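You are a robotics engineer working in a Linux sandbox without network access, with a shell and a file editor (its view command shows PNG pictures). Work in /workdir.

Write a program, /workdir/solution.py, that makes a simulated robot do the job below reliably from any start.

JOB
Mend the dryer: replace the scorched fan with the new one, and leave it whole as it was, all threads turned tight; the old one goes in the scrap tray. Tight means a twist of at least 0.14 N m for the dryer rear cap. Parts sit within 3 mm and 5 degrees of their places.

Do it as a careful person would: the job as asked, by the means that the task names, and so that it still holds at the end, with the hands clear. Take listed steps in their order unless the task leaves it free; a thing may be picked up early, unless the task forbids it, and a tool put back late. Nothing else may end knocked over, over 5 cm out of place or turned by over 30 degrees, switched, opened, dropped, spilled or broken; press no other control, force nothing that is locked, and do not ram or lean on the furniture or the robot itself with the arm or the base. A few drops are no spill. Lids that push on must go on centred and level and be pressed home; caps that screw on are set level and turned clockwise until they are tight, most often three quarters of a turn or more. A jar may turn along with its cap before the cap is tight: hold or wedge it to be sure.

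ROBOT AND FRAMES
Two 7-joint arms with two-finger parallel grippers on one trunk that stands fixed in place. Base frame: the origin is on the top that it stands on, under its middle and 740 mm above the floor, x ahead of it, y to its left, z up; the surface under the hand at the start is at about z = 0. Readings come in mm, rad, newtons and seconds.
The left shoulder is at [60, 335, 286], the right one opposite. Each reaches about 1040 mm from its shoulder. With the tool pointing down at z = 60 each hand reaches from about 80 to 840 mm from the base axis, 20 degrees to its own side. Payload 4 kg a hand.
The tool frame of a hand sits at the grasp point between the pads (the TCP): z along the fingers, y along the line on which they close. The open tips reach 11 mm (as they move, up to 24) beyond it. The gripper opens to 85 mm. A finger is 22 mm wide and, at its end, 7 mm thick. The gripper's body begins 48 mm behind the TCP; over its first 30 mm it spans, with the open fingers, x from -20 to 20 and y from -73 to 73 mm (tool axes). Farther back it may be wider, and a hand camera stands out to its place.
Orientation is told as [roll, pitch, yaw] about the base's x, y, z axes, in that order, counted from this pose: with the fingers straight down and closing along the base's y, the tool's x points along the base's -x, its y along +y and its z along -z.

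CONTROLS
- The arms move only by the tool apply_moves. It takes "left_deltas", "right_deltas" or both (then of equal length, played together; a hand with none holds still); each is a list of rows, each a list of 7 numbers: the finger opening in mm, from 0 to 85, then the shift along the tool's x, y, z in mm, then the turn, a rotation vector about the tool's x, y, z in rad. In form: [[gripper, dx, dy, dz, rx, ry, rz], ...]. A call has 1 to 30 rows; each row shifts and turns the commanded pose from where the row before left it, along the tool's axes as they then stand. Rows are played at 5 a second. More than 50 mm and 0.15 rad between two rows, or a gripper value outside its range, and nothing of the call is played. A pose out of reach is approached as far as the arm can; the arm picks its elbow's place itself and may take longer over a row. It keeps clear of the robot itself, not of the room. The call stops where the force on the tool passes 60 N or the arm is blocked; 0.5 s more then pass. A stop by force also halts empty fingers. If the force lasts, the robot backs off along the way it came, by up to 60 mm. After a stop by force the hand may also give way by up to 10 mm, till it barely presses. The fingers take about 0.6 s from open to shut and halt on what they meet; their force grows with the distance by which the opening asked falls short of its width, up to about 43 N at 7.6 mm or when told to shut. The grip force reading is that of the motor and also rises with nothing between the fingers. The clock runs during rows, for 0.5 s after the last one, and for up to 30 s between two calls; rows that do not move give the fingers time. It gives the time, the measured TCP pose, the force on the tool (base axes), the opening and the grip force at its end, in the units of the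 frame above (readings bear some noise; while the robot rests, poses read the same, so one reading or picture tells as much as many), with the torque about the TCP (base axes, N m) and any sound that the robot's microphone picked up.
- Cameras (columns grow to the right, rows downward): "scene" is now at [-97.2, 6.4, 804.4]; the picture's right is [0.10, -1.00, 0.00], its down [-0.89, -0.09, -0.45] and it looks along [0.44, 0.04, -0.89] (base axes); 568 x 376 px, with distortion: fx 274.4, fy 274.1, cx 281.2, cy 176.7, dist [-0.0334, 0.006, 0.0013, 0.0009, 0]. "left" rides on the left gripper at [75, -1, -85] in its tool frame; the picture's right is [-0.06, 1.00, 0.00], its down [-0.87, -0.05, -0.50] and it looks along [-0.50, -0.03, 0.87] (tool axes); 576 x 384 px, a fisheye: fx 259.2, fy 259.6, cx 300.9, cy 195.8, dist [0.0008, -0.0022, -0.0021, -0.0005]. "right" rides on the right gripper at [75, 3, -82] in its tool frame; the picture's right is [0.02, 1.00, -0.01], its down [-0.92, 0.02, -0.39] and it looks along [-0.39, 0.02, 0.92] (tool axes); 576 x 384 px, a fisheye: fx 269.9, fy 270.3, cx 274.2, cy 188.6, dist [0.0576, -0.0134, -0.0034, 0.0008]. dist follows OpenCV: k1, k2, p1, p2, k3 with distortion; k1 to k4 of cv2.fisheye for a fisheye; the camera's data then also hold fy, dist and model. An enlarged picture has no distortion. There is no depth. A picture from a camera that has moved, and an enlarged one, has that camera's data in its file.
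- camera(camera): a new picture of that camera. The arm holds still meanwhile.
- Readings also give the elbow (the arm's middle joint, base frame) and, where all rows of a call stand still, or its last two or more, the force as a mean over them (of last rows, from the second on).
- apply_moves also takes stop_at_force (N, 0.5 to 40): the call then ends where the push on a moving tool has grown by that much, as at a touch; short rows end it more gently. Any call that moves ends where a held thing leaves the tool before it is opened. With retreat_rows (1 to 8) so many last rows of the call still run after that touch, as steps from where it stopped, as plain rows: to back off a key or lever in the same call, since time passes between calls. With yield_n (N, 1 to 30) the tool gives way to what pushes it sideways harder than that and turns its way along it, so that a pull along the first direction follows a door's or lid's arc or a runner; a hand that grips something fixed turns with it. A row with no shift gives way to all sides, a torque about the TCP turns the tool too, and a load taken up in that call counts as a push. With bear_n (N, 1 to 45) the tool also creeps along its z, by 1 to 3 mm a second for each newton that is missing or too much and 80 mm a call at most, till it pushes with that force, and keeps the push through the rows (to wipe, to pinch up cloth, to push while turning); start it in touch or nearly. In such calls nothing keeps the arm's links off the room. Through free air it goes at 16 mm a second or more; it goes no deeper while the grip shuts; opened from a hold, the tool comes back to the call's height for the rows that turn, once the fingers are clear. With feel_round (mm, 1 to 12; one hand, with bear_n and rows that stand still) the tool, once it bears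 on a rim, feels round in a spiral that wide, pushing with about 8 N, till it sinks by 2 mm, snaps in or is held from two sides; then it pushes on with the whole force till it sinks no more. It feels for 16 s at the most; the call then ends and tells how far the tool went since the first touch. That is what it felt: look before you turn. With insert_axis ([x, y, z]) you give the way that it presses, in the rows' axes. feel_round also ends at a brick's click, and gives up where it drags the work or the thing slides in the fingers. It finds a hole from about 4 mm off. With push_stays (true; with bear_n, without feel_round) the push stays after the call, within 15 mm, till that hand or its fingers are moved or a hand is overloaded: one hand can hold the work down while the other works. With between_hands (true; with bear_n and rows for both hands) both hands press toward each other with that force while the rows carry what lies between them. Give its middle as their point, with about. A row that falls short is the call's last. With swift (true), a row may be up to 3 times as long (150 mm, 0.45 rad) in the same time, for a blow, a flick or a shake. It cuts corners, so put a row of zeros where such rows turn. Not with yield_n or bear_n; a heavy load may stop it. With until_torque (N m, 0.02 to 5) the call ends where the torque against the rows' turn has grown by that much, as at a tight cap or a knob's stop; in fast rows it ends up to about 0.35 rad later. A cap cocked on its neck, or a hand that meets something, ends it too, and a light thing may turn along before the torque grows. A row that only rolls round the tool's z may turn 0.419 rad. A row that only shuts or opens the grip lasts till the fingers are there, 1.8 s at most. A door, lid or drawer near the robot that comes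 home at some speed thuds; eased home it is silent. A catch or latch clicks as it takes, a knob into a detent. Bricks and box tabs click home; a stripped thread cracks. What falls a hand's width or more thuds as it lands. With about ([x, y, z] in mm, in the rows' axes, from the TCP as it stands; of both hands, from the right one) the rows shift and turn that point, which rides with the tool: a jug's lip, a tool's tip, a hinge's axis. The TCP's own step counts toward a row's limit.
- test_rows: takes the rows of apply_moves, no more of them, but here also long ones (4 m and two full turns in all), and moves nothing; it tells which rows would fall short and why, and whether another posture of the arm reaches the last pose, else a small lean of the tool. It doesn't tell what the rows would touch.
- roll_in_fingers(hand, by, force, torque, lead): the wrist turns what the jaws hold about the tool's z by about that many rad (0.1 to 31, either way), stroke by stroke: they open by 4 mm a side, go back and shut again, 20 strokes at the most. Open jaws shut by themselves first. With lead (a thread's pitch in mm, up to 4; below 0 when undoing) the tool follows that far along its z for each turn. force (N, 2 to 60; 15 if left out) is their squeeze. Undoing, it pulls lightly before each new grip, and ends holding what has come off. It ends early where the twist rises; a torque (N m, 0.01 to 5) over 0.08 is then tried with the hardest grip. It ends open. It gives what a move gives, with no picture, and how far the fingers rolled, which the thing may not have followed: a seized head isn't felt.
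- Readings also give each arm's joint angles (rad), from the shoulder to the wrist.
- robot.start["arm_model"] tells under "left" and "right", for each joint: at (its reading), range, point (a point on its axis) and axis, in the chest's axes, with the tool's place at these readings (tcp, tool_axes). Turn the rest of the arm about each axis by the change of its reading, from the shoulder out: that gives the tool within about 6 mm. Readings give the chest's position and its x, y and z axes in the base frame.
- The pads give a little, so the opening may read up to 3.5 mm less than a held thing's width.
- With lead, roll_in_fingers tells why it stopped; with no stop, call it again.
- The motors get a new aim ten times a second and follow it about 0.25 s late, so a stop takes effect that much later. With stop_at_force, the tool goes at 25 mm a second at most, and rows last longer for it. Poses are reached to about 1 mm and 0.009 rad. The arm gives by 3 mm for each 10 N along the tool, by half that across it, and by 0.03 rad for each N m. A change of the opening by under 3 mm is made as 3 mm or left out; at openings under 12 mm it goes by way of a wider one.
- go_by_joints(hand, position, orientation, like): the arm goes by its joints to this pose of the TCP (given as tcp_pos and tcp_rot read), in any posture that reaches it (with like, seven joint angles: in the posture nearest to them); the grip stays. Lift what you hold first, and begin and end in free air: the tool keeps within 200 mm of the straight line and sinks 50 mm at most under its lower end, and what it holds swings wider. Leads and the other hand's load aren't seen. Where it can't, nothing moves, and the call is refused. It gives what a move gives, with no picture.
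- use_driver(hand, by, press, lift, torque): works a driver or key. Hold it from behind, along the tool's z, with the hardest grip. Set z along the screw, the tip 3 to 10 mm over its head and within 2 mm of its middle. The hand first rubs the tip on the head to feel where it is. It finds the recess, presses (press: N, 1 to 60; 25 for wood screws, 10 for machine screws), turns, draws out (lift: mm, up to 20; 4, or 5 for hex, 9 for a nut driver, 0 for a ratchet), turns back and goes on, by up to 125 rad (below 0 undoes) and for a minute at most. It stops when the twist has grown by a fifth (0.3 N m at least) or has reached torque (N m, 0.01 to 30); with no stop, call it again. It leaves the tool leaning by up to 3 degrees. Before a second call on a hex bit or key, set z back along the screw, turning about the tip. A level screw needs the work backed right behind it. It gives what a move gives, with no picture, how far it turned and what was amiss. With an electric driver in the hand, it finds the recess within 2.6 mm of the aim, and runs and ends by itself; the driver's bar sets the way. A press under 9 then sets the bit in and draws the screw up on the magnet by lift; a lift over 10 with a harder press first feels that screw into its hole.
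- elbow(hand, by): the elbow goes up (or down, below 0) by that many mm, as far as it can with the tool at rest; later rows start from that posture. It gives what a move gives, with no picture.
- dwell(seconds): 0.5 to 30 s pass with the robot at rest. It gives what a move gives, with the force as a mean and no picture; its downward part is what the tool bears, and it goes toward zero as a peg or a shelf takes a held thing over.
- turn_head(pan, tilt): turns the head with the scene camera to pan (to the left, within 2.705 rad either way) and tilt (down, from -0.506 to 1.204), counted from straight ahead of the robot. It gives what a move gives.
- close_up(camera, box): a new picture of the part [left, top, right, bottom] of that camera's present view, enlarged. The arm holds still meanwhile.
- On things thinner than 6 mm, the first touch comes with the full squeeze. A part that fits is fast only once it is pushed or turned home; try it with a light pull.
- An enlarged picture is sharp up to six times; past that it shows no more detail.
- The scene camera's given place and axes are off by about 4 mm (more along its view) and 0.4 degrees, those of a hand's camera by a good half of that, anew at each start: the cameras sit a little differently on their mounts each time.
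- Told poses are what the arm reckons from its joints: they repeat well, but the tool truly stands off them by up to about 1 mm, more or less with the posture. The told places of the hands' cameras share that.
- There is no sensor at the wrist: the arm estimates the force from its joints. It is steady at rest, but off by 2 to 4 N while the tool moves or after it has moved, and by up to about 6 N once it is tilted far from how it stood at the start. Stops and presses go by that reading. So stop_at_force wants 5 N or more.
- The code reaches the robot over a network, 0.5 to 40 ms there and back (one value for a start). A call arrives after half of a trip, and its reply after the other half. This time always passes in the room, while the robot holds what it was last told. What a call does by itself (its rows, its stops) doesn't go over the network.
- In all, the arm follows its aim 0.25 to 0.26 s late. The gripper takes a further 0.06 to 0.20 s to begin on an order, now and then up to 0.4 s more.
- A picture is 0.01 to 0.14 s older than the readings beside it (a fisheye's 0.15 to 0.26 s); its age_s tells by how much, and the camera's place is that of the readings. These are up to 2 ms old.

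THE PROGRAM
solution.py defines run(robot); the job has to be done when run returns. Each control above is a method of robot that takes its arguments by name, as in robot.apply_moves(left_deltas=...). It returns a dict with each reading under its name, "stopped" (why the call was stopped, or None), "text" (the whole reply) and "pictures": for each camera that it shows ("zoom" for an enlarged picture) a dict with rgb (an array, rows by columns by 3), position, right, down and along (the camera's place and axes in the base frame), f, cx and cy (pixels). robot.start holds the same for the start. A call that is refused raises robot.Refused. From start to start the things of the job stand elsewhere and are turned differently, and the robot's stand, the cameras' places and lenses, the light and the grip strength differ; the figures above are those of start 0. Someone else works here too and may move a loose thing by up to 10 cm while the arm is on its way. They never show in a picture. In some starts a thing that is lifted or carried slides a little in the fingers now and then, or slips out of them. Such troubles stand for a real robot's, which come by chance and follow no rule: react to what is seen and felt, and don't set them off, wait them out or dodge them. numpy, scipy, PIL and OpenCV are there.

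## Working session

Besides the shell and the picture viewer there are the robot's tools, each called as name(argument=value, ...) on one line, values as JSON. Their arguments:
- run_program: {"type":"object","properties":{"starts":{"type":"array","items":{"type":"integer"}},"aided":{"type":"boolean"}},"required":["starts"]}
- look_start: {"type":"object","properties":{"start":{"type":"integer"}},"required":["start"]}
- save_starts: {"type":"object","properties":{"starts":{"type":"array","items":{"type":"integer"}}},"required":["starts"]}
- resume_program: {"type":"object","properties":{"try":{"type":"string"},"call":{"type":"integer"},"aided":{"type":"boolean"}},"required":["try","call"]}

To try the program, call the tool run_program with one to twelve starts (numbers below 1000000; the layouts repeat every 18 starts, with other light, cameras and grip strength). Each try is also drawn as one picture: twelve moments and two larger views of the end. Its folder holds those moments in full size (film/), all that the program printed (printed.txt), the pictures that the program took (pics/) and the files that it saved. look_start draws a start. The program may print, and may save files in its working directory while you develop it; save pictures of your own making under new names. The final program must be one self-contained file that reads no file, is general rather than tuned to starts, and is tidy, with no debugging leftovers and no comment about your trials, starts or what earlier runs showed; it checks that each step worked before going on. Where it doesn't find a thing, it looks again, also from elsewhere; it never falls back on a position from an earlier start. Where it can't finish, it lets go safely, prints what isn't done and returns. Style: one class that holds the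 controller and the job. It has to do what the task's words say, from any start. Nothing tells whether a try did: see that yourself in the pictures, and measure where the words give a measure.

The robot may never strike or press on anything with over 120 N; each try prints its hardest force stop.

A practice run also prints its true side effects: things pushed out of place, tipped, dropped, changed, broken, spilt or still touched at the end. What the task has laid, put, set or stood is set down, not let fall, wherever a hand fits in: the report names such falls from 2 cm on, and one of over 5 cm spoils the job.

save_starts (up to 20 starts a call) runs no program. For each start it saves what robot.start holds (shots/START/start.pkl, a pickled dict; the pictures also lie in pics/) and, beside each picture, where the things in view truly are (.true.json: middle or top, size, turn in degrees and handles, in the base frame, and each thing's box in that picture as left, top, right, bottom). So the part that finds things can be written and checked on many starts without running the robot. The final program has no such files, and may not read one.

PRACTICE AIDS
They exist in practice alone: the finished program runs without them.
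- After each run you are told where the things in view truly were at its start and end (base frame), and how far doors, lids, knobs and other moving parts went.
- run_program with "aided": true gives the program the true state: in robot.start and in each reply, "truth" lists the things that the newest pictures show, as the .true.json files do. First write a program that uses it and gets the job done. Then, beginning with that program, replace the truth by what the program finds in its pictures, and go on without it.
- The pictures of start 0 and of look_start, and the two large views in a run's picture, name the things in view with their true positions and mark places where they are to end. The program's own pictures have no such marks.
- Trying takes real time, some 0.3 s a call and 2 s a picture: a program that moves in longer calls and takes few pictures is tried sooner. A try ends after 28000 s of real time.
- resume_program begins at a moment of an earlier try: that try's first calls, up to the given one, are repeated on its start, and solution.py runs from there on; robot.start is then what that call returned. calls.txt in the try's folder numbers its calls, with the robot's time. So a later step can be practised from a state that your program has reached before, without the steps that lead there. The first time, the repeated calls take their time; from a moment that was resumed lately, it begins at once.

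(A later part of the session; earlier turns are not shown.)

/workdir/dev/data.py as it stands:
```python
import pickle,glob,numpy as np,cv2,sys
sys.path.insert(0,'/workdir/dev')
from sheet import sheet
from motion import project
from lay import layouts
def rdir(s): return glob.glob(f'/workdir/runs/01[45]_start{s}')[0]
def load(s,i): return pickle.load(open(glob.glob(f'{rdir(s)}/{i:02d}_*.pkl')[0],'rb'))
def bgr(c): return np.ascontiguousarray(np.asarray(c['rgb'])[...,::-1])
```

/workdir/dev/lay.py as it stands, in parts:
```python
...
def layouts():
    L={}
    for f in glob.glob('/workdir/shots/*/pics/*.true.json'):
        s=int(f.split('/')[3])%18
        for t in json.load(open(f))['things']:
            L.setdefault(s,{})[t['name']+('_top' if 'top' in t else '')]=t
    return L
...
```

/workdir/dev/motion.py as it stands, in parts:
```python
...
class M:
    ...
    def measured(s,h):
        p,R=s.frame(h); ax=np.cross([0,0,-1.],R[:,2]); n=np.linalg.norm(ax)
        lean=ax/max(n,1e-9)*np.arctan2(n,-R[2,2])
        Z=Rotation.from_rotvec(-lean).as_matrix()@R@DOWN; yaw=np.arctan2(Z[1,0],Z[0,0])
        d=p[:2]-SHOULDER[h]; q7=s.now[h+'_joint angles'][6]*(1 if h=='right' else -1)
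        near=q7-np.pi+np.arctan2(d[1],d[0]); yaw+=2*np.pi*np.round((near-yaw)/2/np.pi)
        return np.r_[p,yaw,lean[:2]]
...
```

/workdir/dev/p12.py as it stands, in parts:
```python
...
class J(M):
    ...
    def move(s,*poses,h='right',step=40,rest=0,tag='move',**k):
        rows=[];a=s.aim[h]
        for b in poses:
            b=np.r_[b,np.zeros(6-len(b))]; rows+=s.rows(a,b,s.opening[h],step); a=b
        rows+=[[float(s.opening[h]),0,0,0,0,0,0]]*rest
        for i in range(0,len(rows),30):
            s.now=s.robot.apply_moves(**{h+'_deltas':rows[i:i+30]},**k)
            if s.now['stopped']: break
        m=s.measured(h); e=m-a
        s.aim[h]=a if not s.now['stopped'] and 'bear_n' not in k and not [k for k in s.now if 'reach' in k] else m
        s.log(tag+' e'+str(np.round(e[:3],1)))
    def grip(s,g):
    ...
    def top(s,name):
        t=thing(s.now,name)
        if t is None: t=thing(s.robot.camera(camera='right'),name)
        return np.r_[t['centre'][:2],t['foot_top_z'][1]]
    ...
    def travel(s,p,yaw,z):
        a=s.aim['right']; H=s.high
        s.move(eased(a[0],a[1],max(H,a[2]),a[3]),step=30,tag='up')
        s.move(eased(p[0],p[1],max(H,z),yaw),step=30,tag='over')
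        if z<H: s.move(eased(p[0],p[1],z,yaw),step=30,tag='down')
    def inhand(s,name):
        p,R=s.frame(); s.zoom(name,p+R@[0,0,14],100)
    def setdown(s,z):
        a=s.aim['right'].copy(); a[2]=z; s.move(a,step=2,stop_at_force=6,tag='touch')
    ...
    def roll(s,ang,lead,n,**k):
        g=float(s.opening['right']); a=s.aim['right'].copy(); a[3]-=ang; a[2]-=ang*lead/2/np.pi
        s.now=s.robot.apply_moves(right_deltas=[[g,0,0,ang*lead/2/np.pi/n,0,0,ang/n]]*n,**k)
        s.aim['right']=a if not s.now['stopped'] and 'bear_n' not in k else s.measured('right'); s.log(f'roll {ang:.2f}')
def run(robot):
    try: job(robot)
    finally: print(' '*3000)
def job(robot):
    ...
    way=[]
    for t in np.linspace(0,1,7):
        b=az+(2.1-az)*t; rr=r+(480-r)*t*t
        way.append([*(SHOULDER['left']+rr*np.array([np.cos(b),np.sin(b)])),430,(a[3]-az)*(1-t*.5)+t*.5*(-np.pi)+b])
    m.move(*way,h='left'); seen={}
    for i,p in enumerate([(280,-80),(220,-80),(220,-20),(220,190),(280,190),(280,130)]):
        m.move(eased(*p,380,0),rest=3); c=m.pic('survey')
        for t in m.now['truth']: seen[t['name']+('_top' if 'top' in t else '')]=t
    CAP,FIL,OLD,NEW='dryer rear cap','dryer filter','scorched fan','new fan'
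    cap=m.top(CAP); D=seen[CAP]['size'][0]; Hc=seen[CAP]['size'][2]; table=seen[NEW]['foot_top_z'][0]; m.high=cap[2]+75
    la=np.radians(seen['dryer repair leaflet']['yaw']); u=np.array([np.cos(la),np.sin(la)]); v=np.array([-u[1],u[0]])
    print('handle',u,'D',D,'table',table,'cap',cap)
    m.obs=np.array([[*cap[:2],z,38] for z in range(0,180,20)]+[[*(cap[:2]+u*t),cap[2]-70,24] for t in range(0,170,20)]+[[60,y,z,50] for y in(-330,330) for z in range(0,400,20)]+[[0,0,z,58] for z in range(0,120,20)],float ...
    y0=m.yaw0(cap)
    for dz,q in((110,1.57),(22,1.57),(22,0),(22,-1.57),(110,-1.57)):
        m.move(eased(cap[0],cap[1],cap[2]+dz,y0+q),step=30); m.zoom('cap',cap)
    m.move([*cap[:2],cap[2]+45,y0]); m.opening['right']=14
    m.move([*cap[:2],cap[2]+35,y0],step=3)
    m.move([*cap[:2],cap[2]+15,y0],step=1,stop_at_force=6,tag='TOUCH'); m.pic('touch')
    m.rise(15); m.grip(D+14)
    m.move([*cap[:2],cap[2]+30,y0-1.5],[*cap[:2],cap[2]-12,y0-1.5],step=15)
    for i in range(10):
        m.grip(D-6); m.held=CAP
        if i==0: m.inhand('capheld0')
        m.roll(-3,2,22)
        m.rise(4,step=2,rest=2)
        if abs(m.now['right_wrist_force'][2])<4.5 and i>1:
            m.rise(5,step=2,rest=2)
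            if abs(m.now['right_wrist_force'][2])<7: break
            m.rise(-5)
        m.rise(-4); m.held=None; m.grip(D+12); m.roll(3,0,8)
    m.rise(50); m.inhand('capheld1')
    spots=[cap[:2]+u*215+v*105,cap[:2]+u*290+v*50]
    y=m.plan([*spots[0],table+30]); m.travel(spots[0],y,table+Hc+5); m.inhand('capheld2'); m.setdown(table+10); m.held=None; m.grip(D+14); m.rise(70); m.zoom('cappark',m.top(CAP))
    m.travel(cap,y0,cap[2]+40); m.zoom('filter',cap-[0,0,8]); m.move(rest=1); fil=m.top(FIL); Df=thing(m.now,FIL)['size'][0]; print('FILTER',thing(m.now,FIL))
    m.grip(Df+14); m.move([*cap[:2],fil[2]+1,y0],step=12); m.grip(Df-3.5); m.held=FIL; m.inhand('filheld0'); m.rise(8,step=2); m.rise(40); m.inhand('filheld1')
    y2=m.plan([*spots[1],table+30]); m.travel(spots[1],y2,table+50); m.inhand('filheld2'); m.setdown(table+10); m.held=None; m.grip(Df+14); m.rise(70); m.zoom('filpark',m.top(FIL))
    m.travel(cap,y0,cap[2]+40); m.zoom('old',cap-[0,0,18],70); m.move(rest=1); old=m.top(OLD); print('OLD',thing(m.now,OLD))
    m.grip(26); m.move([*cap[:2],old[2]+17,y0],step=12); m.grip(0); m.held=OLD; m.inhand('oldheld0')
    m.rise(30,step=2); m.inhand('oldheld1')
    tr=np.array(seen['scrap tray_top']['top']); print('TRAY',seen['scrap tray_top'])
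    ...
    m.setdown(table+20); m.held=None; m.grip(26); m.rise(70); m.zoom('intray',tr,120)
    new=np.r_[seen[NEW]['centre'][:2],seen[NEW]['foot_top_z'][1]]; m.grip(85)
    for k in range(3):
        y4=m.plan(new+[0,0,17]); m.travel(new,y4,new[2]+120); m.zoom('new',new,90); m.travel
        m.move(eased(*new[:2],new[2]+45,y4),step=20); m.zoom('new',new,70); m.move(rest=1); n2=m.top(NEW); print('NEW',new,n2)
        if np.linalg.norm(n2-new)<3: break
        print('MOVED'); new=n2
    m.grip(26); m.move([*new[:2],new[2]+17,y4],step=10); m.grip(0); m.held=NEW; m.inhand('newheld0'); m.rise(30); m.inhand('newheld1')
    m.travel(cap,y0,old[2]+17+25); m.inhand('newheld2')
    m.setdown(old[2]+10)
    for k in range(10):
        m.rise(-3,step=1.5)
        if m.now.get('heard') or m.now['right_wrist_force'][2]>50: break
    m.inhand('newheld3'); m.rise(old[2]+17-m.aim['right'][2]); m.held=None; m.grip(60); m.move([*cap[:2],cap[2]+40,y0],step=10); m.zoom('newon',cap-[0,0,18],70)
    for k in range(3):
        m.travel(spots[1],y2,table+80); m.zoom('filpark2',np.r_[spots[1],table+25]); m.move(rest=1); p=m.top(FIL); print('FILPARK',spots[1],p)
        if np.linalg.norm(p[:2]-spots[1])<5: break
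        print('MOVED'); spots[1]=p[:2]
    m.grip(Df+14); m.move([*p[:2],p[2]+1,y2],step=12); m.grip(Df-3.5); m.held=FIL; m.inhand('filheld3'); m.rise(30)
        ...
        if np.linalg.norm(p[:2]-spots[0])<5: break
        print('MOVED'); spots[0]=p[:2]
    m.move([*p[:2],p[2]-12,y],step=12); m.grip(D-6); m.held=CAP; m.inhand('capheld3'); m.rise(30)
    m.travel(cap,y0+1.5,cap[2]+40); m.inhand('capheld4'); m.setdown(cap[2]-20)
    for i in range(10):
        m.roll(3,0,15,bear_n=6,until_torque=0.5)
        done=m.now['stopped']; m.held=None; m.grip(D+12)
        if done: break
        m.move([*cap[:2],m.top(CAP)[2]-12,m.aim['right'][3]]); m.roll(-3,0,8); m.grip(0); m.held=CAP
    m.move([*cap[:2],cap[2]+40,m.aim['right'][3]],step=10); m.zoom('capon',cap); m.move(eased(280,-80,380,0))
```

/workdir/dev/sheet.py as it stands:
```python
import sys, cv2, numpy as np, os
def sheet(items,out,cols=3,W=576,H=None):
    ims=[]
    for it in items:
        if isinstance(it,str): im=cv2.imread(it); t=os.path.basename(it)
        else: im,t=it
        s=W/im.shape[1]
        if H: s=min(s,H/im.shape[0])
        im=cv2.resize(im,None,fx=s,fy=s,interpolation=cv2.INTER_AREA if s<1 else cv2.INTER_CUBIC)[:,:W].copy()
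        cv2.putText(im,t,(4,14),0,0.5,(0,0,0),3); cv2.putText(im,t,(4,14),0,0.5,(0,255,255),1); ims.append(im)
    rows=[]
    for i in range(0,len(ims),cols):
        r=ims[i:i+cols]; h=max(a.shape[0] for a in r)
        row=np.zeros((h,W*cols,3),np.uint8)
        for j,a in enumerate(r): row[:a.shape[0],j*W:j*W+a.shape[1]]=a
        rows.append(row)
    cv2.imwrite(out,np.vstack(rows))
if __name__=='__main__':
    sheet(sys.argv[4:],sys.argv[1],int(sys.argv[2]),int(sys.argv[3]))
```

```bash
cd /workdir && grep -v "^[0-9.]* settle" runs/016_start0/printed.txt | sed -e 's/ q \[[^]]*\]//; s/ None None \[\]//; s/  */ /g' | grep -v "^[0-9.]* up " | sed -n '19,175p' | cut -c1-210
```

```text
43.8 move e[-0.4 -0.5 0. ] [189.6, 159.5, 178.0] F [0.3, -1.6, 0.5] T [0.12, -0.03, 0.14] g 71.2 0.2 
45.6 grip e[ 0.8 -0.1 0.5] [190.8, 159.9, 178.5] F [2.6, -0.8, 0.4] T [0.15, -0.05, 0.1] g 56.8 25.8 
51.5 roll -3.00 [189.7, 160.5, 179.7] F [-1.7, 2.0, 1.3] T [0.05, -0.16, 0.0] g 56.8 24.7 in hand [-0.5 -0.4 9.7] tilt 0
52.9 rise e[-0.3 0.5 -3.3] [189.7, 160.5, 179.7] F [-1.3, 3.6, -4.8] T [0.18, -0.19, 0.0] g 56.8 24.9 in hand [-0.5 -0.4 9.7] tilt 0
53.6 rise e[-0.3 0.5 0.7] [189.7, 160.5, 179.7] F [-1.8, 1.4, 2.1] T [0.07, -0.15, 0.01] g 56.8 25.0 in hand [-0.5 -0.4 9.7] tilt 0
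54.8 grip e[ 0.7 -0.7 -0.5] [190.7, 159.3, 178.5] F [-0.7, -1.0, 0.9] T [-0.02, -0.08, 0.03] g 69.2 0.2 
57.8 roll 3.00 [189.5, 160.1, 178.9] F [0.1, -1.0, 1.3] T [0.08, 0.06, 0.03] g 69.2 0.0 
59.0 grip e[-0.6 -0.1 -0.2] [189.4, 159.9, 178.8] F [-2.3, -1.8, 1.6] T [0.11, 0.03, 0.05] g 57.2 25.5 
63.9 roll -3.00 [190.5, 160.1, 179.8] F [-1.5, -1.8, 4.4] T [-0.21, -0.05, -0.1] g 57.2 25.0 in hand [ 0.4 -0.2 8.8] tilt 0
65.2 rise e[ 0.5 0.1 -4. ] [190.5, 160.1, 179.9] F [-0.5, 0.4, -5.5] T [-0.13, -0.08, -0.05] g 57.2 24.4 in hand [ 0.4 -0.2 8.9] tilt 0
66.0 rise e[ 0.5 0.1 -0.1] [190.5, 160.1, 179.8] F [-1.0, -1.5, 1.1] T [-0.2, -0.05, -0.06] g 57.2 25.6 in hand [ 0.4 -0.2 8.8] tilt 0
67.1 grip e[ 0.6 -0.2 -2.1] [190.6, 159.8, 177.8] F [-0.7, -0.6, -0.8] T [-0.14, -0.12, 0.0] g 69.2 0.1 
70.5 roll 3.00 [190.2, 159.7, 177.9] F [-0.8, -0.3, 2.0] T [-0.14, -0.16, -0.02] g 69.2 0.0 
72.2 grip e[ 0.1 -0.2 -1.6] [190.1, 159.8, 178.3] F [-0.6, -0.4, 2.1] T [-0.11, -0.14, -0.04] g 57.6 25.9 
77.1 roll -3.00 [190.3, 160.3, 179.2] F [0.3, -0.6, 3.5] T [-0.13, 0.03, -0.09] g 57.6 25.6 in hand [ 0.2 -0.4 7.2] tilt 0
78.5 rise e[ 0.3 0.3 -5.7] [190.3, 160.3, 179.2] F [0.7, 1.4, -7.2] T [-0.07, 0.0, -0.03] g 57.6 25.2 in hand [ 0.2 -0.4 7.2] tilt 0
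80.0 rise e[ 0.3 0.3 -1.7] [190.3, 160.3, 179.2] F [-0.3, -1.6, 4.1] T [-0.2, 0.03, -0.06] g 57.6 25.5 in hand [ 0.2 -0.4 7.2] tilt 0
81.9 grip e[ 0.2 0.2 -2.6] [190.2, 160.2, 178.3] F [-0.1, -0.6, 0.6] T [-0.08, 0.01, -0.01] g 69.6 0.2 
85.2 roll 3.00 [190.4, 159.8, 178.4] F [-1.1, -1.6, -0.3] T [0.12, -0.22, 0.01] g 69.6 0.1 
86.5 grip e[ 0.3 -0.1 -2.5] [190.3, 159.9, 178.4] F [-1.5, -1.6, 0.1] T [0.15, -0.25, 0.02] g 56.8 24.9 
91.4 roll -3.00 [190.0, 160.2, 179.4] F [-0.9, -1.4, 4.6] T [0.1, -0.06, -0.07] g 56.8 24.7 in hand [-0.1 -0.2 6.4] tilt 0
92.8 rise e[ 0. 0.1 -6.4] [190.0, 160.1, 179.4] F [0.3, 2.6, -5.3] T [-0.18, -0.11, -0.02] g 56.8 24.5 in hand [-0. -0.1 6.4] tilt 0
93.5 rise e[ 0. 0.2 -2.4] [190.0, 160.2, 179.4] F [-1.0, -1.6, 3.4] T [0.17, -0.1, -0.03] g 56.8 24.3 in hand [-0.1 -0.2 6.4] tilt 0
94.8 grip e[ 0.1 -0.1 -3.2] [190.1, 159.9, 178.6] F [-0.5, -1.7, 0.8] T [0.26, -0.06, -0.02] g 68.8 0.1 
98.1 roll 3.00 [189.7, 159.6, 178.3] F [-0.8, -0.8, 0.6] T [0.09, -0.12, 0.08] g 68.8 0.1 
99.8 grip e[-0.1 0. -3.2] [189.9, 160.0, 178.6] F [-1.0, -1.0, 0.7] T [0.14, -0.17, 0.04] g 57.2 25.2 
104.7 roll -3.00 [189.8, 159.7, 179.4] F [-1.0, -0.1, 2.6] T [0.07, -0.04, -0.12] g 57.2 24.8 in hand [-0.4 -0.6 5.4] tilt 1
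106.0 rise e[-0.1 -0.4 -4.3] [189.9, 159.6, 182.5] F [-1.2, -1.1, -0.7] T [0.24, -0.13, -0.17] g 57.2 25.3 in hand [-0.3 -0.6 6.5] tilt 1
107.6 rise e[ 0. -0.7 -4.4] [190.0, 159.3, 187.4] F [-1.5, -1.2, -1.4] T [0.24, -0.29, -0.23] g 57.2 24.8 in hand [-0.1 -0.3 6.4] tilt 0
109.1 rise e[ 0.1 -0.1 -4.3] [190.1, 159.9, 237.5] F [0.1, -1.8, 0.5] T [0.28, -0.01, 0.02] g 57.2 24.4 in hand [-0.2 -0.9 6.5] tilt 0
plan [32.9 34.7 0.9 -1.38]
113.0 over e[-1.6 -2.2 -4.8] [297.1, -55.3, 260.2] F [-0.9, -1.0, -0.6] T [-0.03, 0.09, 0.07] g 57.2 25.4 in hand [-0.7 -0.2 6.2] tilt 0
115.1 down e[-1.9 -1. -4.9] [296.8, -54.1, 42.1] F [0.0, -1.3, 0.1] T [0.04, 0.2, 0.0] g 57.2 25.7 in hand [-0.9 0. 6.1] tilt 0
118.8 touch e[-2.4 -0.8 16.9] [296.3, -53.9, 26.9] F [-0.1, -0.8, 1.1] T [0.0, 0.11, 0.1] g 57.2 24.8 stopped in row 11 (right hand): the force on the tool changed by as much as was asked; the commanded pose no
120.2 grip e[ 0. 0. -0.1] [296.3, -53.9, 26.8] F [-0.1, -0.6, 0.5] T [0.02, 0.08, 0.09] g 71.2 0.0 
122.1 rise e[ 0.7 -0.8 -0.3] [297.0, -54.7, 96.6] F [0.8, -0.9, 0.4] T [0.01, 0.05, -0.05] g 71.2 0.2 
127.1 over e[ 0.3 0.6 -1.4] [190.3, 160.6, 263.6] F [-0.8, 0.3, 0.0] T [-0.14, -0.25, 0.04] g 71.2 0.0 
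128.0 down e[ 1. 0. -0.8] [191.0, 160.0, 229.2] F [-1.6, -0.3, 1.2] T [0.07, -0.2, -0.07] g 71.2 0.0 
129.7 move e[ 0.8 -0.1 -0.9] [190.8, 159.9, 229.1] F [-1.5, -0.4, 1.4] T [0.08, -0.16, -0.07] g 71.2 0.0 
FILTER {'name': 'dryer filter', 'centre': [190.0, 160.0, 168.0], 'size': [47.0, 47.0, 29.0], 'yaw': -97.0, 'tilt': 0, 'foot_top_z': [154.0, 183.0]}
130.9 grip e[ 0.8 -0.1 -0.9] [190.8, 159.9, 229.1] F [-1.5, -0.4, 1.4] T [0.08, -0.17, -0.07] g 61.2 0.0 
132.2 move e[ 0.8 -0.7 -0.5] [190.8, 159.3, 183.5] F [-0.6, 0.2, -0.8] T [-0.18, 0.04, 0.19] g 61.2 0.0 
133.6 grip e[ 0.6 -0.7 -0.4] [190.6, 159.3, 183.6] F [-0.7, 0.2, -0.6] T [-0.17, 0.03, 0.19] g 46.8 16.8 
135.9 rise e[ 0.5 0.1 -0.8] [190.5, 160.1, 191.2] F [-0.3, -0.3, 0.1] T [-0.12, 0.1, -0.02] g 46.8 16.8 in hand [ 0.1 0.5 15.2] tilt 0
137.2 rise e[ 0.7 0. -0.2] [190.7, 160.0, 231.8] F [-0.5, -0.6, -1.2] T [0.03, 0.02, -0.13] g 46.8 16.5 in hand [ 0.1 0.3 14.8] tilt 0
plan [35. 46.46 -0. -2.32]
141.7 over e[ 0.8 -0.4 -0.3] [245.9, -129.5, 264.7] F [-1.8, -0.1, 1.6] T [-0.08, -0.16, 0.09] g 46.8 17.0 in hand [ 0.4 -0.2 15.7] tilt 0
143.8 down e[ 0.3 -0.6 -0.9] [245.4, -129.7, 49.1] F [-0.2, -1.4, -0.3] T [0.04, -0.03, 0.05] g 46.8 17.1 in hand [ 0.2 0.7 15.1] tilt 0
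147.7 touch e[ 0.5 -0.5 19.2] [245.6, -129.6, 29.2] F [-1.0, -1.0, 0.4] T [-0.02, -0.09, 0.09] g 46.8 16.7 stopped in row 12 (right hand): the force on the tool changed by as much as was asked; the commanded po
148.9 grip e[0. 0. 0.] [245.6, -129.6, 29.2] F [-1.1, -0.9, 0.0] T [0.0, -0.1, 0.1] g 61.2 0.0 
150.8 rise e[-0.1 0.2 0.2] [245.5, -129.4, 99.4] F [-0.5, -0.5, 0.7] T [0.02, -0.07, -0.1] g 61.2 0.0 
156.2 over e[ 0.2 1.1 -1.1] [190.2, 161.1, 263.9] F [-0.5, -1.5, 0.6] T [0.18, -0.07, 0.07] g 61.2 0.0 
157.2 down e[ 0.1 0.7 -1. ] [190.1, 160.7, 229.0] F [-1.1, -0.4, 0.4] T [-0.03, -0.32, -0.01] g 61.2 0.1 
158.9 move e[-0.1 0.5 -0.6] [189.9, 160.5, 229.4] F [-1.1, -0.3, 0.4] T [-0.03, -0.33, 0.0] g 61.2 0.1 
OLD {'name': 'scorched fan', 'centre': [190.0, 160.0, 168.0], 'size': [40.0, 40.0, 19.0], 'yaw': -97.0, 'tilt': 0, 'foot_top_z': [158.0, 178.0]}
160.2 grip e[-0.1 0.5 -0.7] [189.9, 160.5, 229.3] F [-1.2, -0.3, 0.4] T [-0.03, -0.33, 0.0] g 26.4 0.1 
161.4 move e[-0.5 0.5 -0.9] [189.5, 160.5, 194.1] F [0.1, -0.3, -0.1] T [-0.04, 0.09, 0.13] g 26.4 0.0 
162.5 grip e[ 0. 0.5 -0.6] [190.0, 160.5, 194.4] F [1.7, -0.8, 0.6] T [-0.03, 0.05, 0.08] g 13.6 42.8 
167.0 rise e[-0.3 0.7 -0.8] [189.7, 160.7, 224.2] F [-0.2, -1.2, -0.3] T [0.15, -0.05, -0.15] g 13.6 42.9 None pop [] in hand [-0.5 0.5 26.2] tilt 0
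TRAY {'name': 'scrap tray', 'top': [96.0, -143.0, 4.0], 'size': [134.0, 87.0], 'yaw': -101.0}
plan [32.3 35.25 -1.35 -3.11]
172.1 over e[ 0.2 -0.4 -0.7] [96.2, -143.4, 264.3] F [-1.0, -1.3, 0.8] T [0.09, -0.02, 0.01] g 13.6 42.7 in hand [-0.4 0.5 26.3] tilt 1
174.0 down e[ 0.4 -0.6 -0.7] [96.4, -143.6, 89.3] F [-1.0, -0.8, 0.9] T [-0.1, -0.15, 0.13] g 13.6 43.2 in hand [-0.3 0.5 26.1] tilt 14
175.7 move e[ 0.3 -0.4 -0.5] [96.3, -143.4, 89.5] F [-1.1, -0.6, 0.9] T [-0.13, -0.17, 0.14] g 13.6 42.6 in hand [-0.2 0.7 26.4] tilt 14
TRAY [{'name': 'scrap tray', 'top': [96.0, -143.0, 4.0], 'size': [134.0, 87.0], 'yaw': -101.0}, {'name': 'scrap tray', 'centre': [96.0, -143.0, 13.0], 'size': [140.0, 92.0, 27.0], 'yaw': -101.0, 'tilt': 0, 'foo
181.5 touch e[ 0.2 -1.2 23.2] [96.2, -144.2, 43.2] F [-1.2, -0.9, 0.6] T [0.0, -0.12, 0.18] g 13.2 42.6 stopped in row 26 (right hand): the force on the tool changed by as much as was asked; the commanded pose 
182.6 grip e[ 0. 0. -0.1] [96.2, -144.2, 43.1] F [-1.1, -0.7, 0.2] T [0.0, -0.12, 0.18] g 26.4 0.0 
184.6 rise e[ 0.5 0.5 -0.1] [96.7, -143.7, 113.1] F [-1.2, -0.9, -0.3] T [-0.06, -0.3, -0.09] g 26.4 0.0 
187.1 grip e[ 0.4 0.3 -0.6] [96.6, -143.9, 112.6] F [-1.1, -1.0, -0.2] T [-0.05, -0.29, -0.09] g 85.2 0.1 
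plan [ 8.04 10.44 1.2 -0.43]
193.4 over e[ 0.2 1.3 -1. ] [89.2, 196.3, 264.0] F [-0.2, -1.3, 0.0] T [0.1, -0.09, 0.07] g 85.2 0.0 
194.9 down e[ 0.8 1. -0.9] [89.8, 196.0, 138.1] F [-0.1, -0.3, 0.6] T [-0.05, 0.09, 0.12] g 85.2 0.1 
197.2 move e[ 1. 0.3 -1.8] [90.0, 195.3, 62.2] F [-2.0, -0.1, 1.4] T [-0.14, -0.22, -0.05] g 85.2 0.0 
198.9 move e[ 0.7 0.4 -1.4] [89.7, 195.4, 62.6] F [-2.1, 0.0, 1.3] T [-0.14, -0.23, -0.05] g 85.2 0.1 
NEW [ 89. 195. 19.] [ 25. 252. 19.]
MOVED
plan [-27.25 -23.95 1.65 0.14]
201.8 over e[ 51.5 -44.4 -1.4] [76.5, 207.6, 263.6] F [0.5, -0.6, 0.0] T [0.07, 0.13, 0.03] g 85.2 0.1 None None ['right hand out of reach, approached as far as the arm can'] 
202.6 down e[ 51.5 -44.5 124.8] [76.5, 207.5, 263.8] F [0.6, -0.6, 0.0] T [0.07, 0.13, 0.03] g 85.2 0.1 None None ['right hand out of reach, approached as far as the arm can'] 
204.3 move e[ 51.5 -44.5 199.8] [76.5, 207.5, 263.8] F [0.5, -0.6, 0.1] T [0.06, 0.12, 0.03] g 85.2 0.0 None None ['right hand out of reach, approached as far as the arm can'] 
206.0 move e[0. 0. 0.] [76.5, 207.5, 263.8] F [0.5, -0.6, 0.1] T [0.07, 0.12, 0.03] g 85.2 0.0 
NEW [ 25. 252. 19.] [ 25. 252. 19.]
207.5 grip e[ 0. 0. -0.1] [76.5, 207.5, 263.7] F [0.5, -0.7, 0.1] T [0.08, 0.12, 0.03] g 26.4 0.0 
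208.9 move e[ 44.1 -38.6 195.1] [69.1, 213.4, 231.1] F [-1.3, -0.3, -0.3] T [-0.11, -0.2, 0.24] g 26.4 0.1 None None ['right hand out of reach, approached as far as the arm can'] 
210.2 grip e[0.1 0. 0.2] [69.2, 213.4, 231.3] F [-1.4, -0.3, -0.2] T [-0.11, -0.22, 0.25] g 0.0 30.3 
212.5 rise e[ 0.4 -0.3 0.9] [69.5, 213.1, 262.0] F [-0.9, 0.5, 0.0] T [-0.25, -0.04, -0.12] g 0.0 29.9 in hand [ 54.7 25.9 251.7] tilt 0
217.2 over e[ 0.1 0.8 -0.2] [190.1, 160.8, 264.8] F [-0.2, -0.1, 0.3] T [-0.13, 0.01, -0.01] g 0.0 30.3 in hand [ 47.8 -181.5 255.5] tilt 0
218.3 down e[ 0.5 0. -0.3] [190.5, 160.0, 219.7] F [-1.0, -0.4, 0.2] T [0.07, -0.08, 0.15] g 0.0 30.2 in hand [ 49.4 -182.1 210.3] tilt 0
222.8 touch e[0.5 0.6 6.8] [190.5, 160.6, 194.8] F [-0.8, -0.6, 1.3] T [-0.05, -0.17, 0.11] g 0.0 30.2 stopped in row 15 (right hand): the force on the tool changed by as much as was asked; the commanded pose n
223.8 rise e[ 0. -0.1 3. ] [190.5, 160.5, 194.8] F [-1.3, -2.0, 6.4] T [-0.08, -0.15, 0.11] g 0.0 30.3 in hand [ 48.2 -182.1 185.5] tilt 0
224.7 rise e[ 0.1 -0.1 6. ] [190.6, 160.5, 194.8] F [-1.9, -3.5, 11.8] T [-0.12, -0.12, 0.12] g 0.0 30.5 in hand [ 48. -181.8 185.9] tilt 0
225.6 rise e[ 0.1 -0.1 9. ] [190.6, 160.5, 194.8] F [-2.6, -5.0, 17.1] T [-0.16, -0.1, 0.12] g 0.0 30.5 in hand [ 47.8 -181.8 186. ] tilt 0
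226.6 rise e[ 0.2 -0.1 11.9] [190.7, 160.5, 194.7] F [-3.3, -6.6, 22.4] T [-0.19, -0.08, 0.11] g 0.0 30.9 in hand [ 47.8 -181.6 186.2] tilt 0
227.5 rise e[ 0.2 -0.2 14.9] [190.7, 160.4, 194.7] F [-2.5, -7.6, 27.5] T [-0.23, -0.1, 0.11] g 0.0 30.4 in hand [ 47.2 -181.7 186.3] tilt 0
228.4 rise e[ 0.2 -0.2 17.9] [190.7, 160.4, 194.7] F [-3.1, -9.2, 32.9] T [-0.25, -0.08, 0.12] g 0.0 30.3 in hand [ 47.2 -181.6 186.4] tilt 0
229.4 rise e[ 0.2 -0.2 20.9] [190.7, 160.4, 194.7] F [-3.6, -10.7, 38.4] T [-0.3, -0.05, 0.12] g 0.0 30.5 in hand [ 47. -181.2 186.8] tilt 0
230.3 rise e[ 0.2 -0.2 23.9] [190.7, 160.4, 194.7] F [-4.4, -12.2, 43.7] T [-0.33, -0.05, 0.12] g 0.0 30.5 in hand [ 47. -181.2 186.8] tilt 0
231.3 rise e[ 0.2 -0.3 26.8] [190.7, 160.3, 194.6] F [-5.0, -13.7, 49.3] T [-0.37, -0.02, 0.13] g 0.0 30.5 in hand [ 46.7 -181.1 187. ] tilt 0
232.2 rise e[ 0.3 -0.3 29.8] [190.8, 160.3, 194.6] F [-5.7, -15.3, 54.8] T [-0.41, -0.01, 0.12] g 0.0 30.6 in hand [ 46.3 -181.2 187.1] tilt 0
234.5 rise e[-0.6 -0.3 -0.4] [189.9, 160.3, 194.6] F [-0.7, -0.4, 1.5] T [-0.04, -0.12, 0.07] g 0.0 30.6 in hand [ 48.9 -181.6 185.2] tilt 0
236.0 grip e[-0.7 -0.6 -0.6] [189.8, 160.0, 194.4] F [-0.8, -0.3, 0.7] T [-0.04, -0.13, 0.0] g 60.4 0.0 
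237.4 move e[0.1 0. 0.2] [190.1, 160.0, 230.2] F [-1.0, 0.3, -0.5] T [-0.1, -0.2, -0.04] g 60.4 0.1 
241.8 over e[-2.4 -0.8 -1.6] [242.7, -129.9, 263.4] F [-0.6, -1.3, 0.6] T [0.08, -0.03, 0.12] g 60.4 0.1 
243.9 down e[-1.5 -1.1 -1.2] [243.6, -130.2, 78.8] F [-0.6, -1.0, -0.4] T [0.08, -0.1, 0.09] g 60.4 0.2 
245.6 move e[-2. -0.4 -1.5] [243.1, -129.5, 78.5] F [-0.7, -1.1, -0.2] T [0.1, -0.1, 0.09] g 60.4 0.1 
FILPARK [ 245.05358262 -129.08321127] [ 246. -130. 29.]
246.5 grip e[-2. -0.4 -1.5] [243.1, -129.5, 78.5] F [-0.7, -1.1, -0.1] T [0.1, -0.09, 0.09] g 60.4 0.2 
248.1 move e[-2. -0.3 -2.1] [244.0, -130.3, 27.9] F [-1.4, -1.3, 0.5] T [0.1, -0.17, -0.12] g 60.4 0.1 
249.2 grip e[-1.2 -0.2 -1. ] [244.8, -130.2, 29.0] F [-1.9, -1.2, 0.3] T [0.08, -0.23, -0.15] g 46.8 16.7 
251.3 rise e[-1.8 0.3 -1.3] [244.2, -129.7, 58.7] F [-0.9, -1.4, -0.2] T [0.07, -0.16, -0.1] g 46.8 16.8 in hand [ 1.6 0.8 14.7] tilt 0
255.9 over e[ 0. -0.5 -0.5] [190.0, 159.5, 264.5] F [-0.6, 0.5, -0.1] T [0.02, -0.12, -0.04] g 46.8 16.8 in hand [ 1.7 0.5 14.5] tilt 0
256.8 down e[-0.2 0.2 -1.1] [189.8, 160.2, 221.9] F [-0.8, 0.0, 0.2] T [-0.08, -0.1, 0.03] g 46.8 17.2 in hand [ 2. 0.6 14.9] tilt 0
262.6 touch e[-0.5 -0.7 12.2] [189.5, 159.3, 185.2] F [-0.9, -0.9, 1.6] T [0.09, 0.05, 0.03] g 46.8 16.8 stopped in row 22 (right hand): the force on the tool changed by as much as was asked; the commanded pose
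264.0 rise e[0. 0.3 3.7] [189.5, 159.6, 184.9] F [-1.6, -4.3, 9.1] T [-0.06, 0.05, 0.02] g 46.8 17.4 in hand [ 1.5 0.1 14.9] tilt 1
265.7 grip e[-0.1 0.2 3.7] [189.4, 159.5, 184.9] F [-1.0, -0.9, 1.7] T [0.11, -0.01, 0.03] g 61.2 0.0 
267.3 move e[0.5 0.2 0.6] [190.5, 160.2, 230.6] F [-1.0, -1.0, 0.6] T [0.12, -0.16, -0.14] g 61.2 0.1 
269.4 grip e[0.5 0.3 0.7] [190.5, 160.3, 230.7] F [-1.0, -1.1, 0.6] T [0.14, -0.17, -0.14] g 71.2 0.0 
272.6 over e[ 0.7 -0.1 0.1] [299.4, -53.2, 265.1] F [-0.4, -0.5, 0.4] T [-0.08, 0.1, -0.01] g 71.2 0.2 
274.5 down e[ 0.9 0.8 -0.3] [299.6, -52.3, 89.7] F [0.7, -1.6, 0.8] T [0.09, 0.23, 0.03] g 71.2 0.0 
276.2 move e[0.9 1. 0. ] [299.6, -52.1, 90.0] F [0.6, -1.6, 0.8] T [0.09, 0.21, 0.04] g 71.2 0.0 
CAPPARK [298.73627538 -53.13475178] [296. -54. 42.]
277.9 move e[ 0.7 1.1 -0.2] [296.7, -52.9, 29.8] F [-0.1, -0.8, 1.3] T [0.01, -0.03, 0.12] g 71.2 0.1 
279.3 grip e[ 0.7 1.1 -0.2] [296.7, -52.9, 29.8] F [-0.2, -0.8, 1.3] T [0.02, -0.06, 0.12] g 57.2 25.5 
281.4 rise e[ 0.5 0.6 -0.3] [296.5, -53.4, 59.7] F [-1.6, -1.4, 0.1] T [0.19, -0.14, -0.1] g 57.2 25.6 in hand [-1.5 -0.8 8.7] tilt 0
285.4 over e[0.3 0.2 0.2] [190.3, 160.2, 265.2] F [-0.2, -0.6, -0.2] T [0.03, -0.02, 0.02] g 57.2 25.7 in hand [-0.7 0.1 9.2] tilt 0
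286.4 down e[-0.3 -0.1 0.3] [189.7, 159.9, 230.3] F [-0.8, -1.0, 1.3] T [-0.01, -0.14, 0.09] g 57.2 25.7 in hand [-1.2 0.5 9.3] tilt 0
293.3 touch e[-0.4 0.3 12.5] [189.6, 160.3, 182.5] F [-1.3, -0.2, 1.3] T [0.01, -0.16, 0.09] g 57.2 25.8 stopped in row 27 (right hand): the force on the tool changed by as much as was asked; the commanded pose
298.4 roll 3.00 [190.4, 159.9, 181.4] F [-1.8, -4.1, 6.7] T [-0.11, -0.02, 0.05] g 57.2 25.6 in hand [-0.4 -0. 9.4] tilt 0
299.9 grip e[0. 0. 0.] [190.4, 159.9, 181.4] F [-1.1, -0.5, 0.4] T [-0.1, -0.01, 0.02] g 69.2 0.1 
300.6 move e[-0.7 0.9 -2.6] [189.3, 160.9, 178.4] F [-0.8, -0.1, 0.5] T [-0.09, -0.03, 0.0] g 69.2 0.0 
303.5 roll -3.00 [190.7, 160.7, 178.6] F [-0.4, -0.8, 0.0] T [-0.07, -0.01, 0.02] g 69.2 0.0 
304.8 grip e[-0.9 0.6 -3. ] [189.1, 160.6, 178.0] F [-0.5, -0.9, -0.3] T [0.0, 0.02, 0.01] g 56.8 42.4 
310.4 roll 3.00 [191.6, 160.0, 176.6] F [0.5, -5.1, 5.7] T [0.13, -0.01, 0.03] g 56.8 41.9 in hand [-1.6 0.3 4.6] tilt 0
312.0 grip e[ 0. 0. -0.1] [191.6, 160.0, 176.5] F [-1.1, -1.5, -0.3] T [0.21, -0.06, -0.01] g 69.6 0.0 
312.7 move e[-1.9 0.5 -3.3] [188.1, 160.5, 176.7] F [-1.1, -1.2, 0.0] T [0.14, -0.14, -0.08] g 69.6 0.1 
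315.8 roll -3.00 [188.6, 160.9, 176.4] F [0.0, -0.7, 0.2] T [0.04, 0.0, 0.02] g 69.6 0.1 
317.7 grip e[-1.7 1. -3.6] [188.3, 161.0, 176.4] F [0.1, -0.4, 0.6] T [0.07, 0.02, 0.11] g 57.2 41.8 
322.7 roll 3.00 [192.4, 159.7, 175.5] F [4.9, -2.4, 5.9] T [-0.58, -0.15, 0.05] g 57.2 42.6 in hand [-2.4 0.2 4.5] tilt 0
324.3 grip e[0. 0. 0.] [192.4, 159.7, 175.5] F [-1.3, -0.6, 0.5] T [-0.06, -0.12, 0.06] g 69.2 0.1 
325.0 move e[-4.3 0.9 -3. ] [185.7, 160.9, 177.0] F [-1.5, -0.5, 0.5] T [0.06, -0.23, 0.09] g 69.2 0.0 
328.2 roll -3.00 [185.6, 161.0, 176.3] F [-1.0, -0.9, 1.9] T [0.11, -0.07, 0.02] g 69.2 0.0 
330.0 grip e[-4. 1.7 -3. ] [186.0, 161.7, 177.0] F [-0.9, 2.3, 2.0] T [0.06, -0.1, 0.02] g 57.2 42.2 
335.1 roll 3.00 [195.0, 159.1, 176.0] F [12.1, -4.1, 6.9] T [-0.01, -0.3, 0.09] g 57.2 42.7 in hand [-5.1 0.1 6. ] tilt 0
336.8 grip e[0.1 0. 0. ] [195.1, 159.1, 176.0] F [-0.7, -0.5, 0.0] T [0.03, -0.05, 0.07] g 68.8 0.2 
337.6 move e[-9.4 1.4 -3.2] [180.6, 161.4, 175.8] F [0.0, -0.5, 0.0] T [0.18, -0.09, -0.07] g 68.8 0.1 
340.8 roll -3.00 [180.7, 161.7, 175.3] F [-0.2, -1.0, 0.7] T [-0.02, -0.12, 0.01] g 68.8 0.1 
342.4 grip e[-9. 3.4 -3. ] [181.0, 163.4, 176.0] F [1.4, 3.4, 1.3] T [0.13, -0.12, 0.09] g 56.8 42.3 
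348.1 roll 3.00 [199.6, 158.1, 175.0] F [24.6, -6.6, 5.8] T [0.03, -0.37, -0.09] g 56.8 42.3 in hand [-9.8 0.1 5.9] tilt 0
349.8 grip e[0.1 0. 0. ] [199.7, 158.1, 175.0] F [0.3, -1.2, 0.5] T [0.16, 0.14, -0.11] g 69.6 0.2 
350.6 move e[-19.4 3.1 -3.2] [170.6, 163.1, 174.8] F [-0.6, -1.6, 0.0] T [0.33, -0.14, 0.0] g 69.6 0.1 
353.8 roll -3.00 [171.3, 163.2, 175.2] F [-0.3, -0.5, 0.0] T [0.06, -0.01, -0.01] g 69.6 0.1 
355.1 grip e[-19.5 6.8 -1.3] [170.5, 166.8, 176.7] F [-0.1, 8.8, 1.3] T [0.01, -0.07, 0.22] g 53.2 42.6 
361.9 roll 3.00 [211.6, 156.3, 175.6] F [-0.1, -0.8, 0.3] T [-0.01, 0.07, 0.05] g 52.4 39.4 stopped in row 15 (right hand): the arm was blocked; the commanded pose is now the measured one None [] in hand [-22.1
363.0 grip e[-0.4 0.1 0. ] [211.2, 156.4, 175.6] F [-1.3, -0.1, 0.3] T [-0.09, -0.1, 0.05] g 69.2 0.0 
364.7 move e[-0.6 0.4 0.6] [189.4, 160.4, 230.6] F [-0.7, -0.6, 0.0] T [0.09, 0.01, 0.06] g 69.2 0.0 
371.1 move e[-1.1 0. -0.3] [278.9, -80.0, 379.7] F [0.2, 0.1, 1.0] T [-0.09, 0.12, 0.05] g 69.2 0.0 
 
```

```bash
cd /workdir && cat >> dev/data.py <<'E'
def pk(f): return pickle.load(open(f,'rb'))
def show(pattern,out='v/a.png',cols=6,W=288):
    fs=sorted(f for p in pattern.split() for f in glob.glob(p))
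    sheet([(bgr(pk(f)['cam']),f.split('start')[-1][:-4]) for f in fs],out,cols,W)
E
python3 -c "
import sys; sys.path.insert(0,'dev')
from data import *
show('runs/016_start0/1[2-9]*.pkl runs/016_start0/2[0-7]*.pkl',cols=6)
"; grep -o "stopped in row 11.*" runs/016_start0/printed.txt
```

```text
stopped in row 11 (right hand): the force on the tool changed by as much as was asked; the commanded pose now lies on the row's line, as far along as the tool got None [] in hand [-1.1 -0.5  5.9] tilt 0
```

View /workdir/v/a.png

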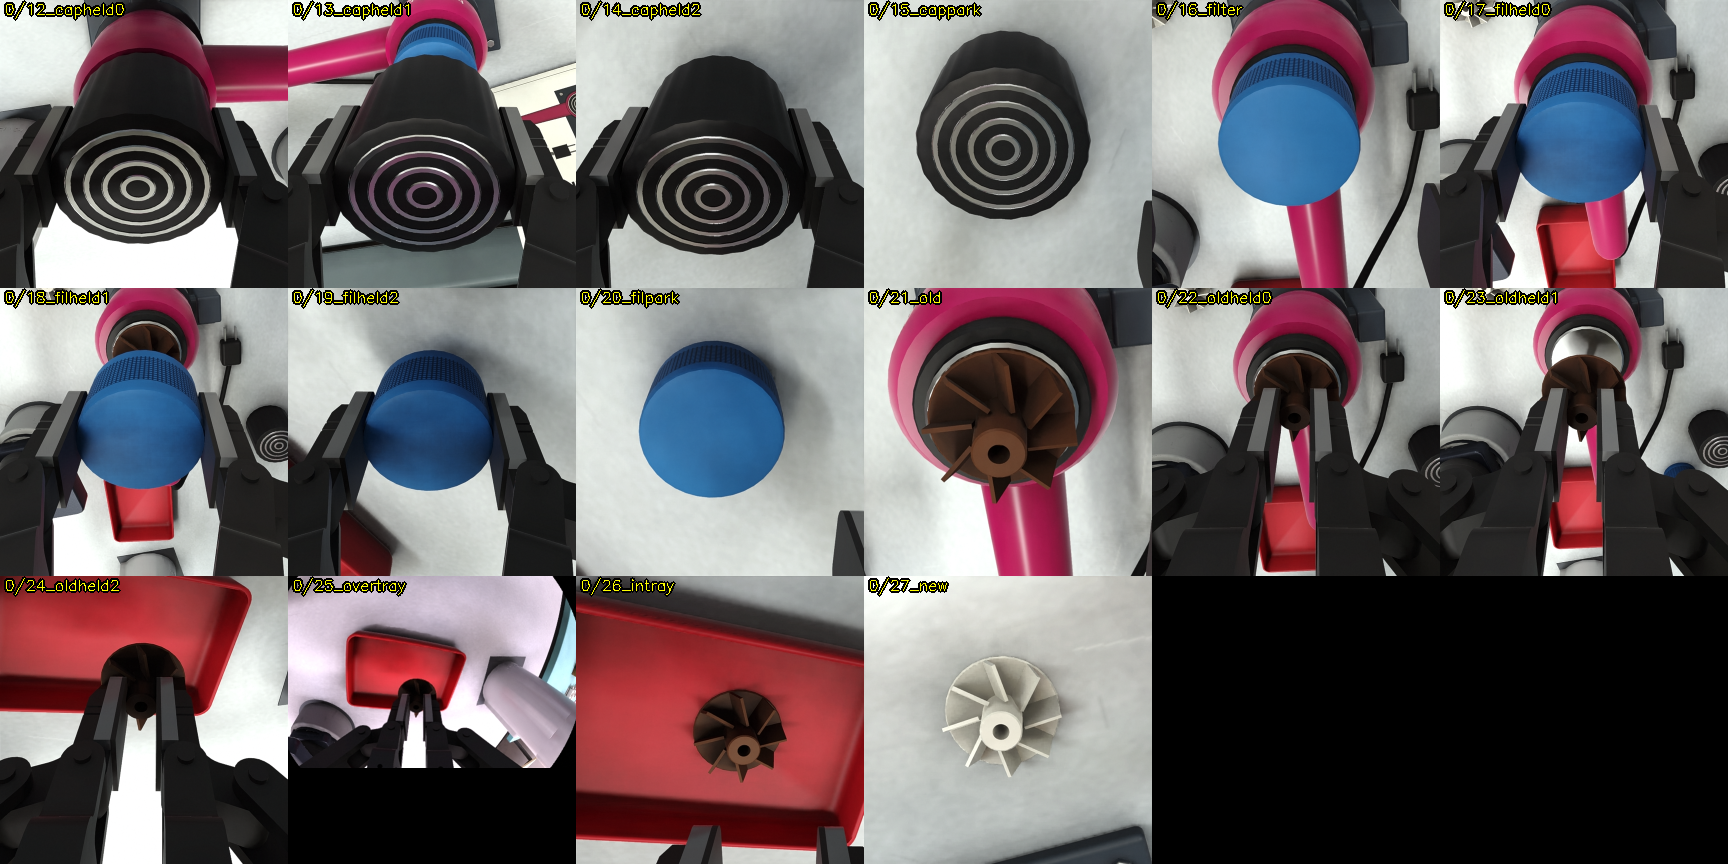

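```bash
cd /workdir && python3 - <<'E'
s=open('dev/p12.py').read()
s=s.replace("""        s.aim[h]=a if not s.now['stopped'] and 'bear_n' not in k and not [k for k in s.now if 'reach' in k] else m
""","""        s.aim[h]=a if not s.now['stopped'] and not [k for k in s.now if 'reach' in k] else m
        if s.now['stopped'] and 'line' in s.now['stopped']: s.aim[h]=np.r_[a[:2],m[2],a[3:]]
""")
s=s.replace("""s.aim['right']=a if not s.now['stopped'] and 'bear_n' not in k else s.measured('right');""","""s.aim['right']=a if not s.now['stopped'] else s.measured('right')
        if 'bear_n' in k: s.aim['right'][2]=s.measured('right')[2]
       """)
s=s.replace("m.roll(-3,2,22)","m.roll(-3,2.094,10)")
s=s.replace("la=np.radians(seen['dryer repair leaflet']['yaw'])","la=np.radians(min(LAY,key=lambda l:np.hypot(l[0]-cap[0],l[1]-cap[1]))[2])")
import sys; sys.path.insert(0,'dev')
from lay import layouts
L=layouts(); s='LAY='+str([(*l['dryer rear cap']['centre'][:2],l['dryer repair leaflet']['yaw']) for l in L.values()])+'\n'+s
s=s.replace("""    m.travel(cap,y0,old[2]+17+25); m.inhand('newheld2')
    m.setdown(old[2]+10)
    for k in range(10):""","""    m.travel(cap,y0,old[2]+17+25); m.inhand('newheld2')
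    m.setdown(old[2]+10)
    for k in range(10 if m.now['right_grip_width']>8 else 0):""")
s=s.replace("m.move([*cap[:2],m.top(CAP)[2]-12,m.aim['right'][3]]); m.roll(-3,0,8);","m.roll(-3,0,8); m.aim['right'][2]=m.measured('right')[2]; m.move([*cap[:2],m.top(CAP)[2]-12,m.aim['right'][3]]);")
s=s.replace("cap[:2]+u*290+v*50","cap[:2]+u*290+v*85").replace("print(' '*3000)","print('\\n'*3000)")
open('dev/p12.py','w').write(s)
E
cat dev/motion.py > solution.py; sed -n '1,7p' dev/p11.py >> solution.py; cat dev/p12.py >> solution.py; python3 -c "import solution"
```

```text
(no output)
```

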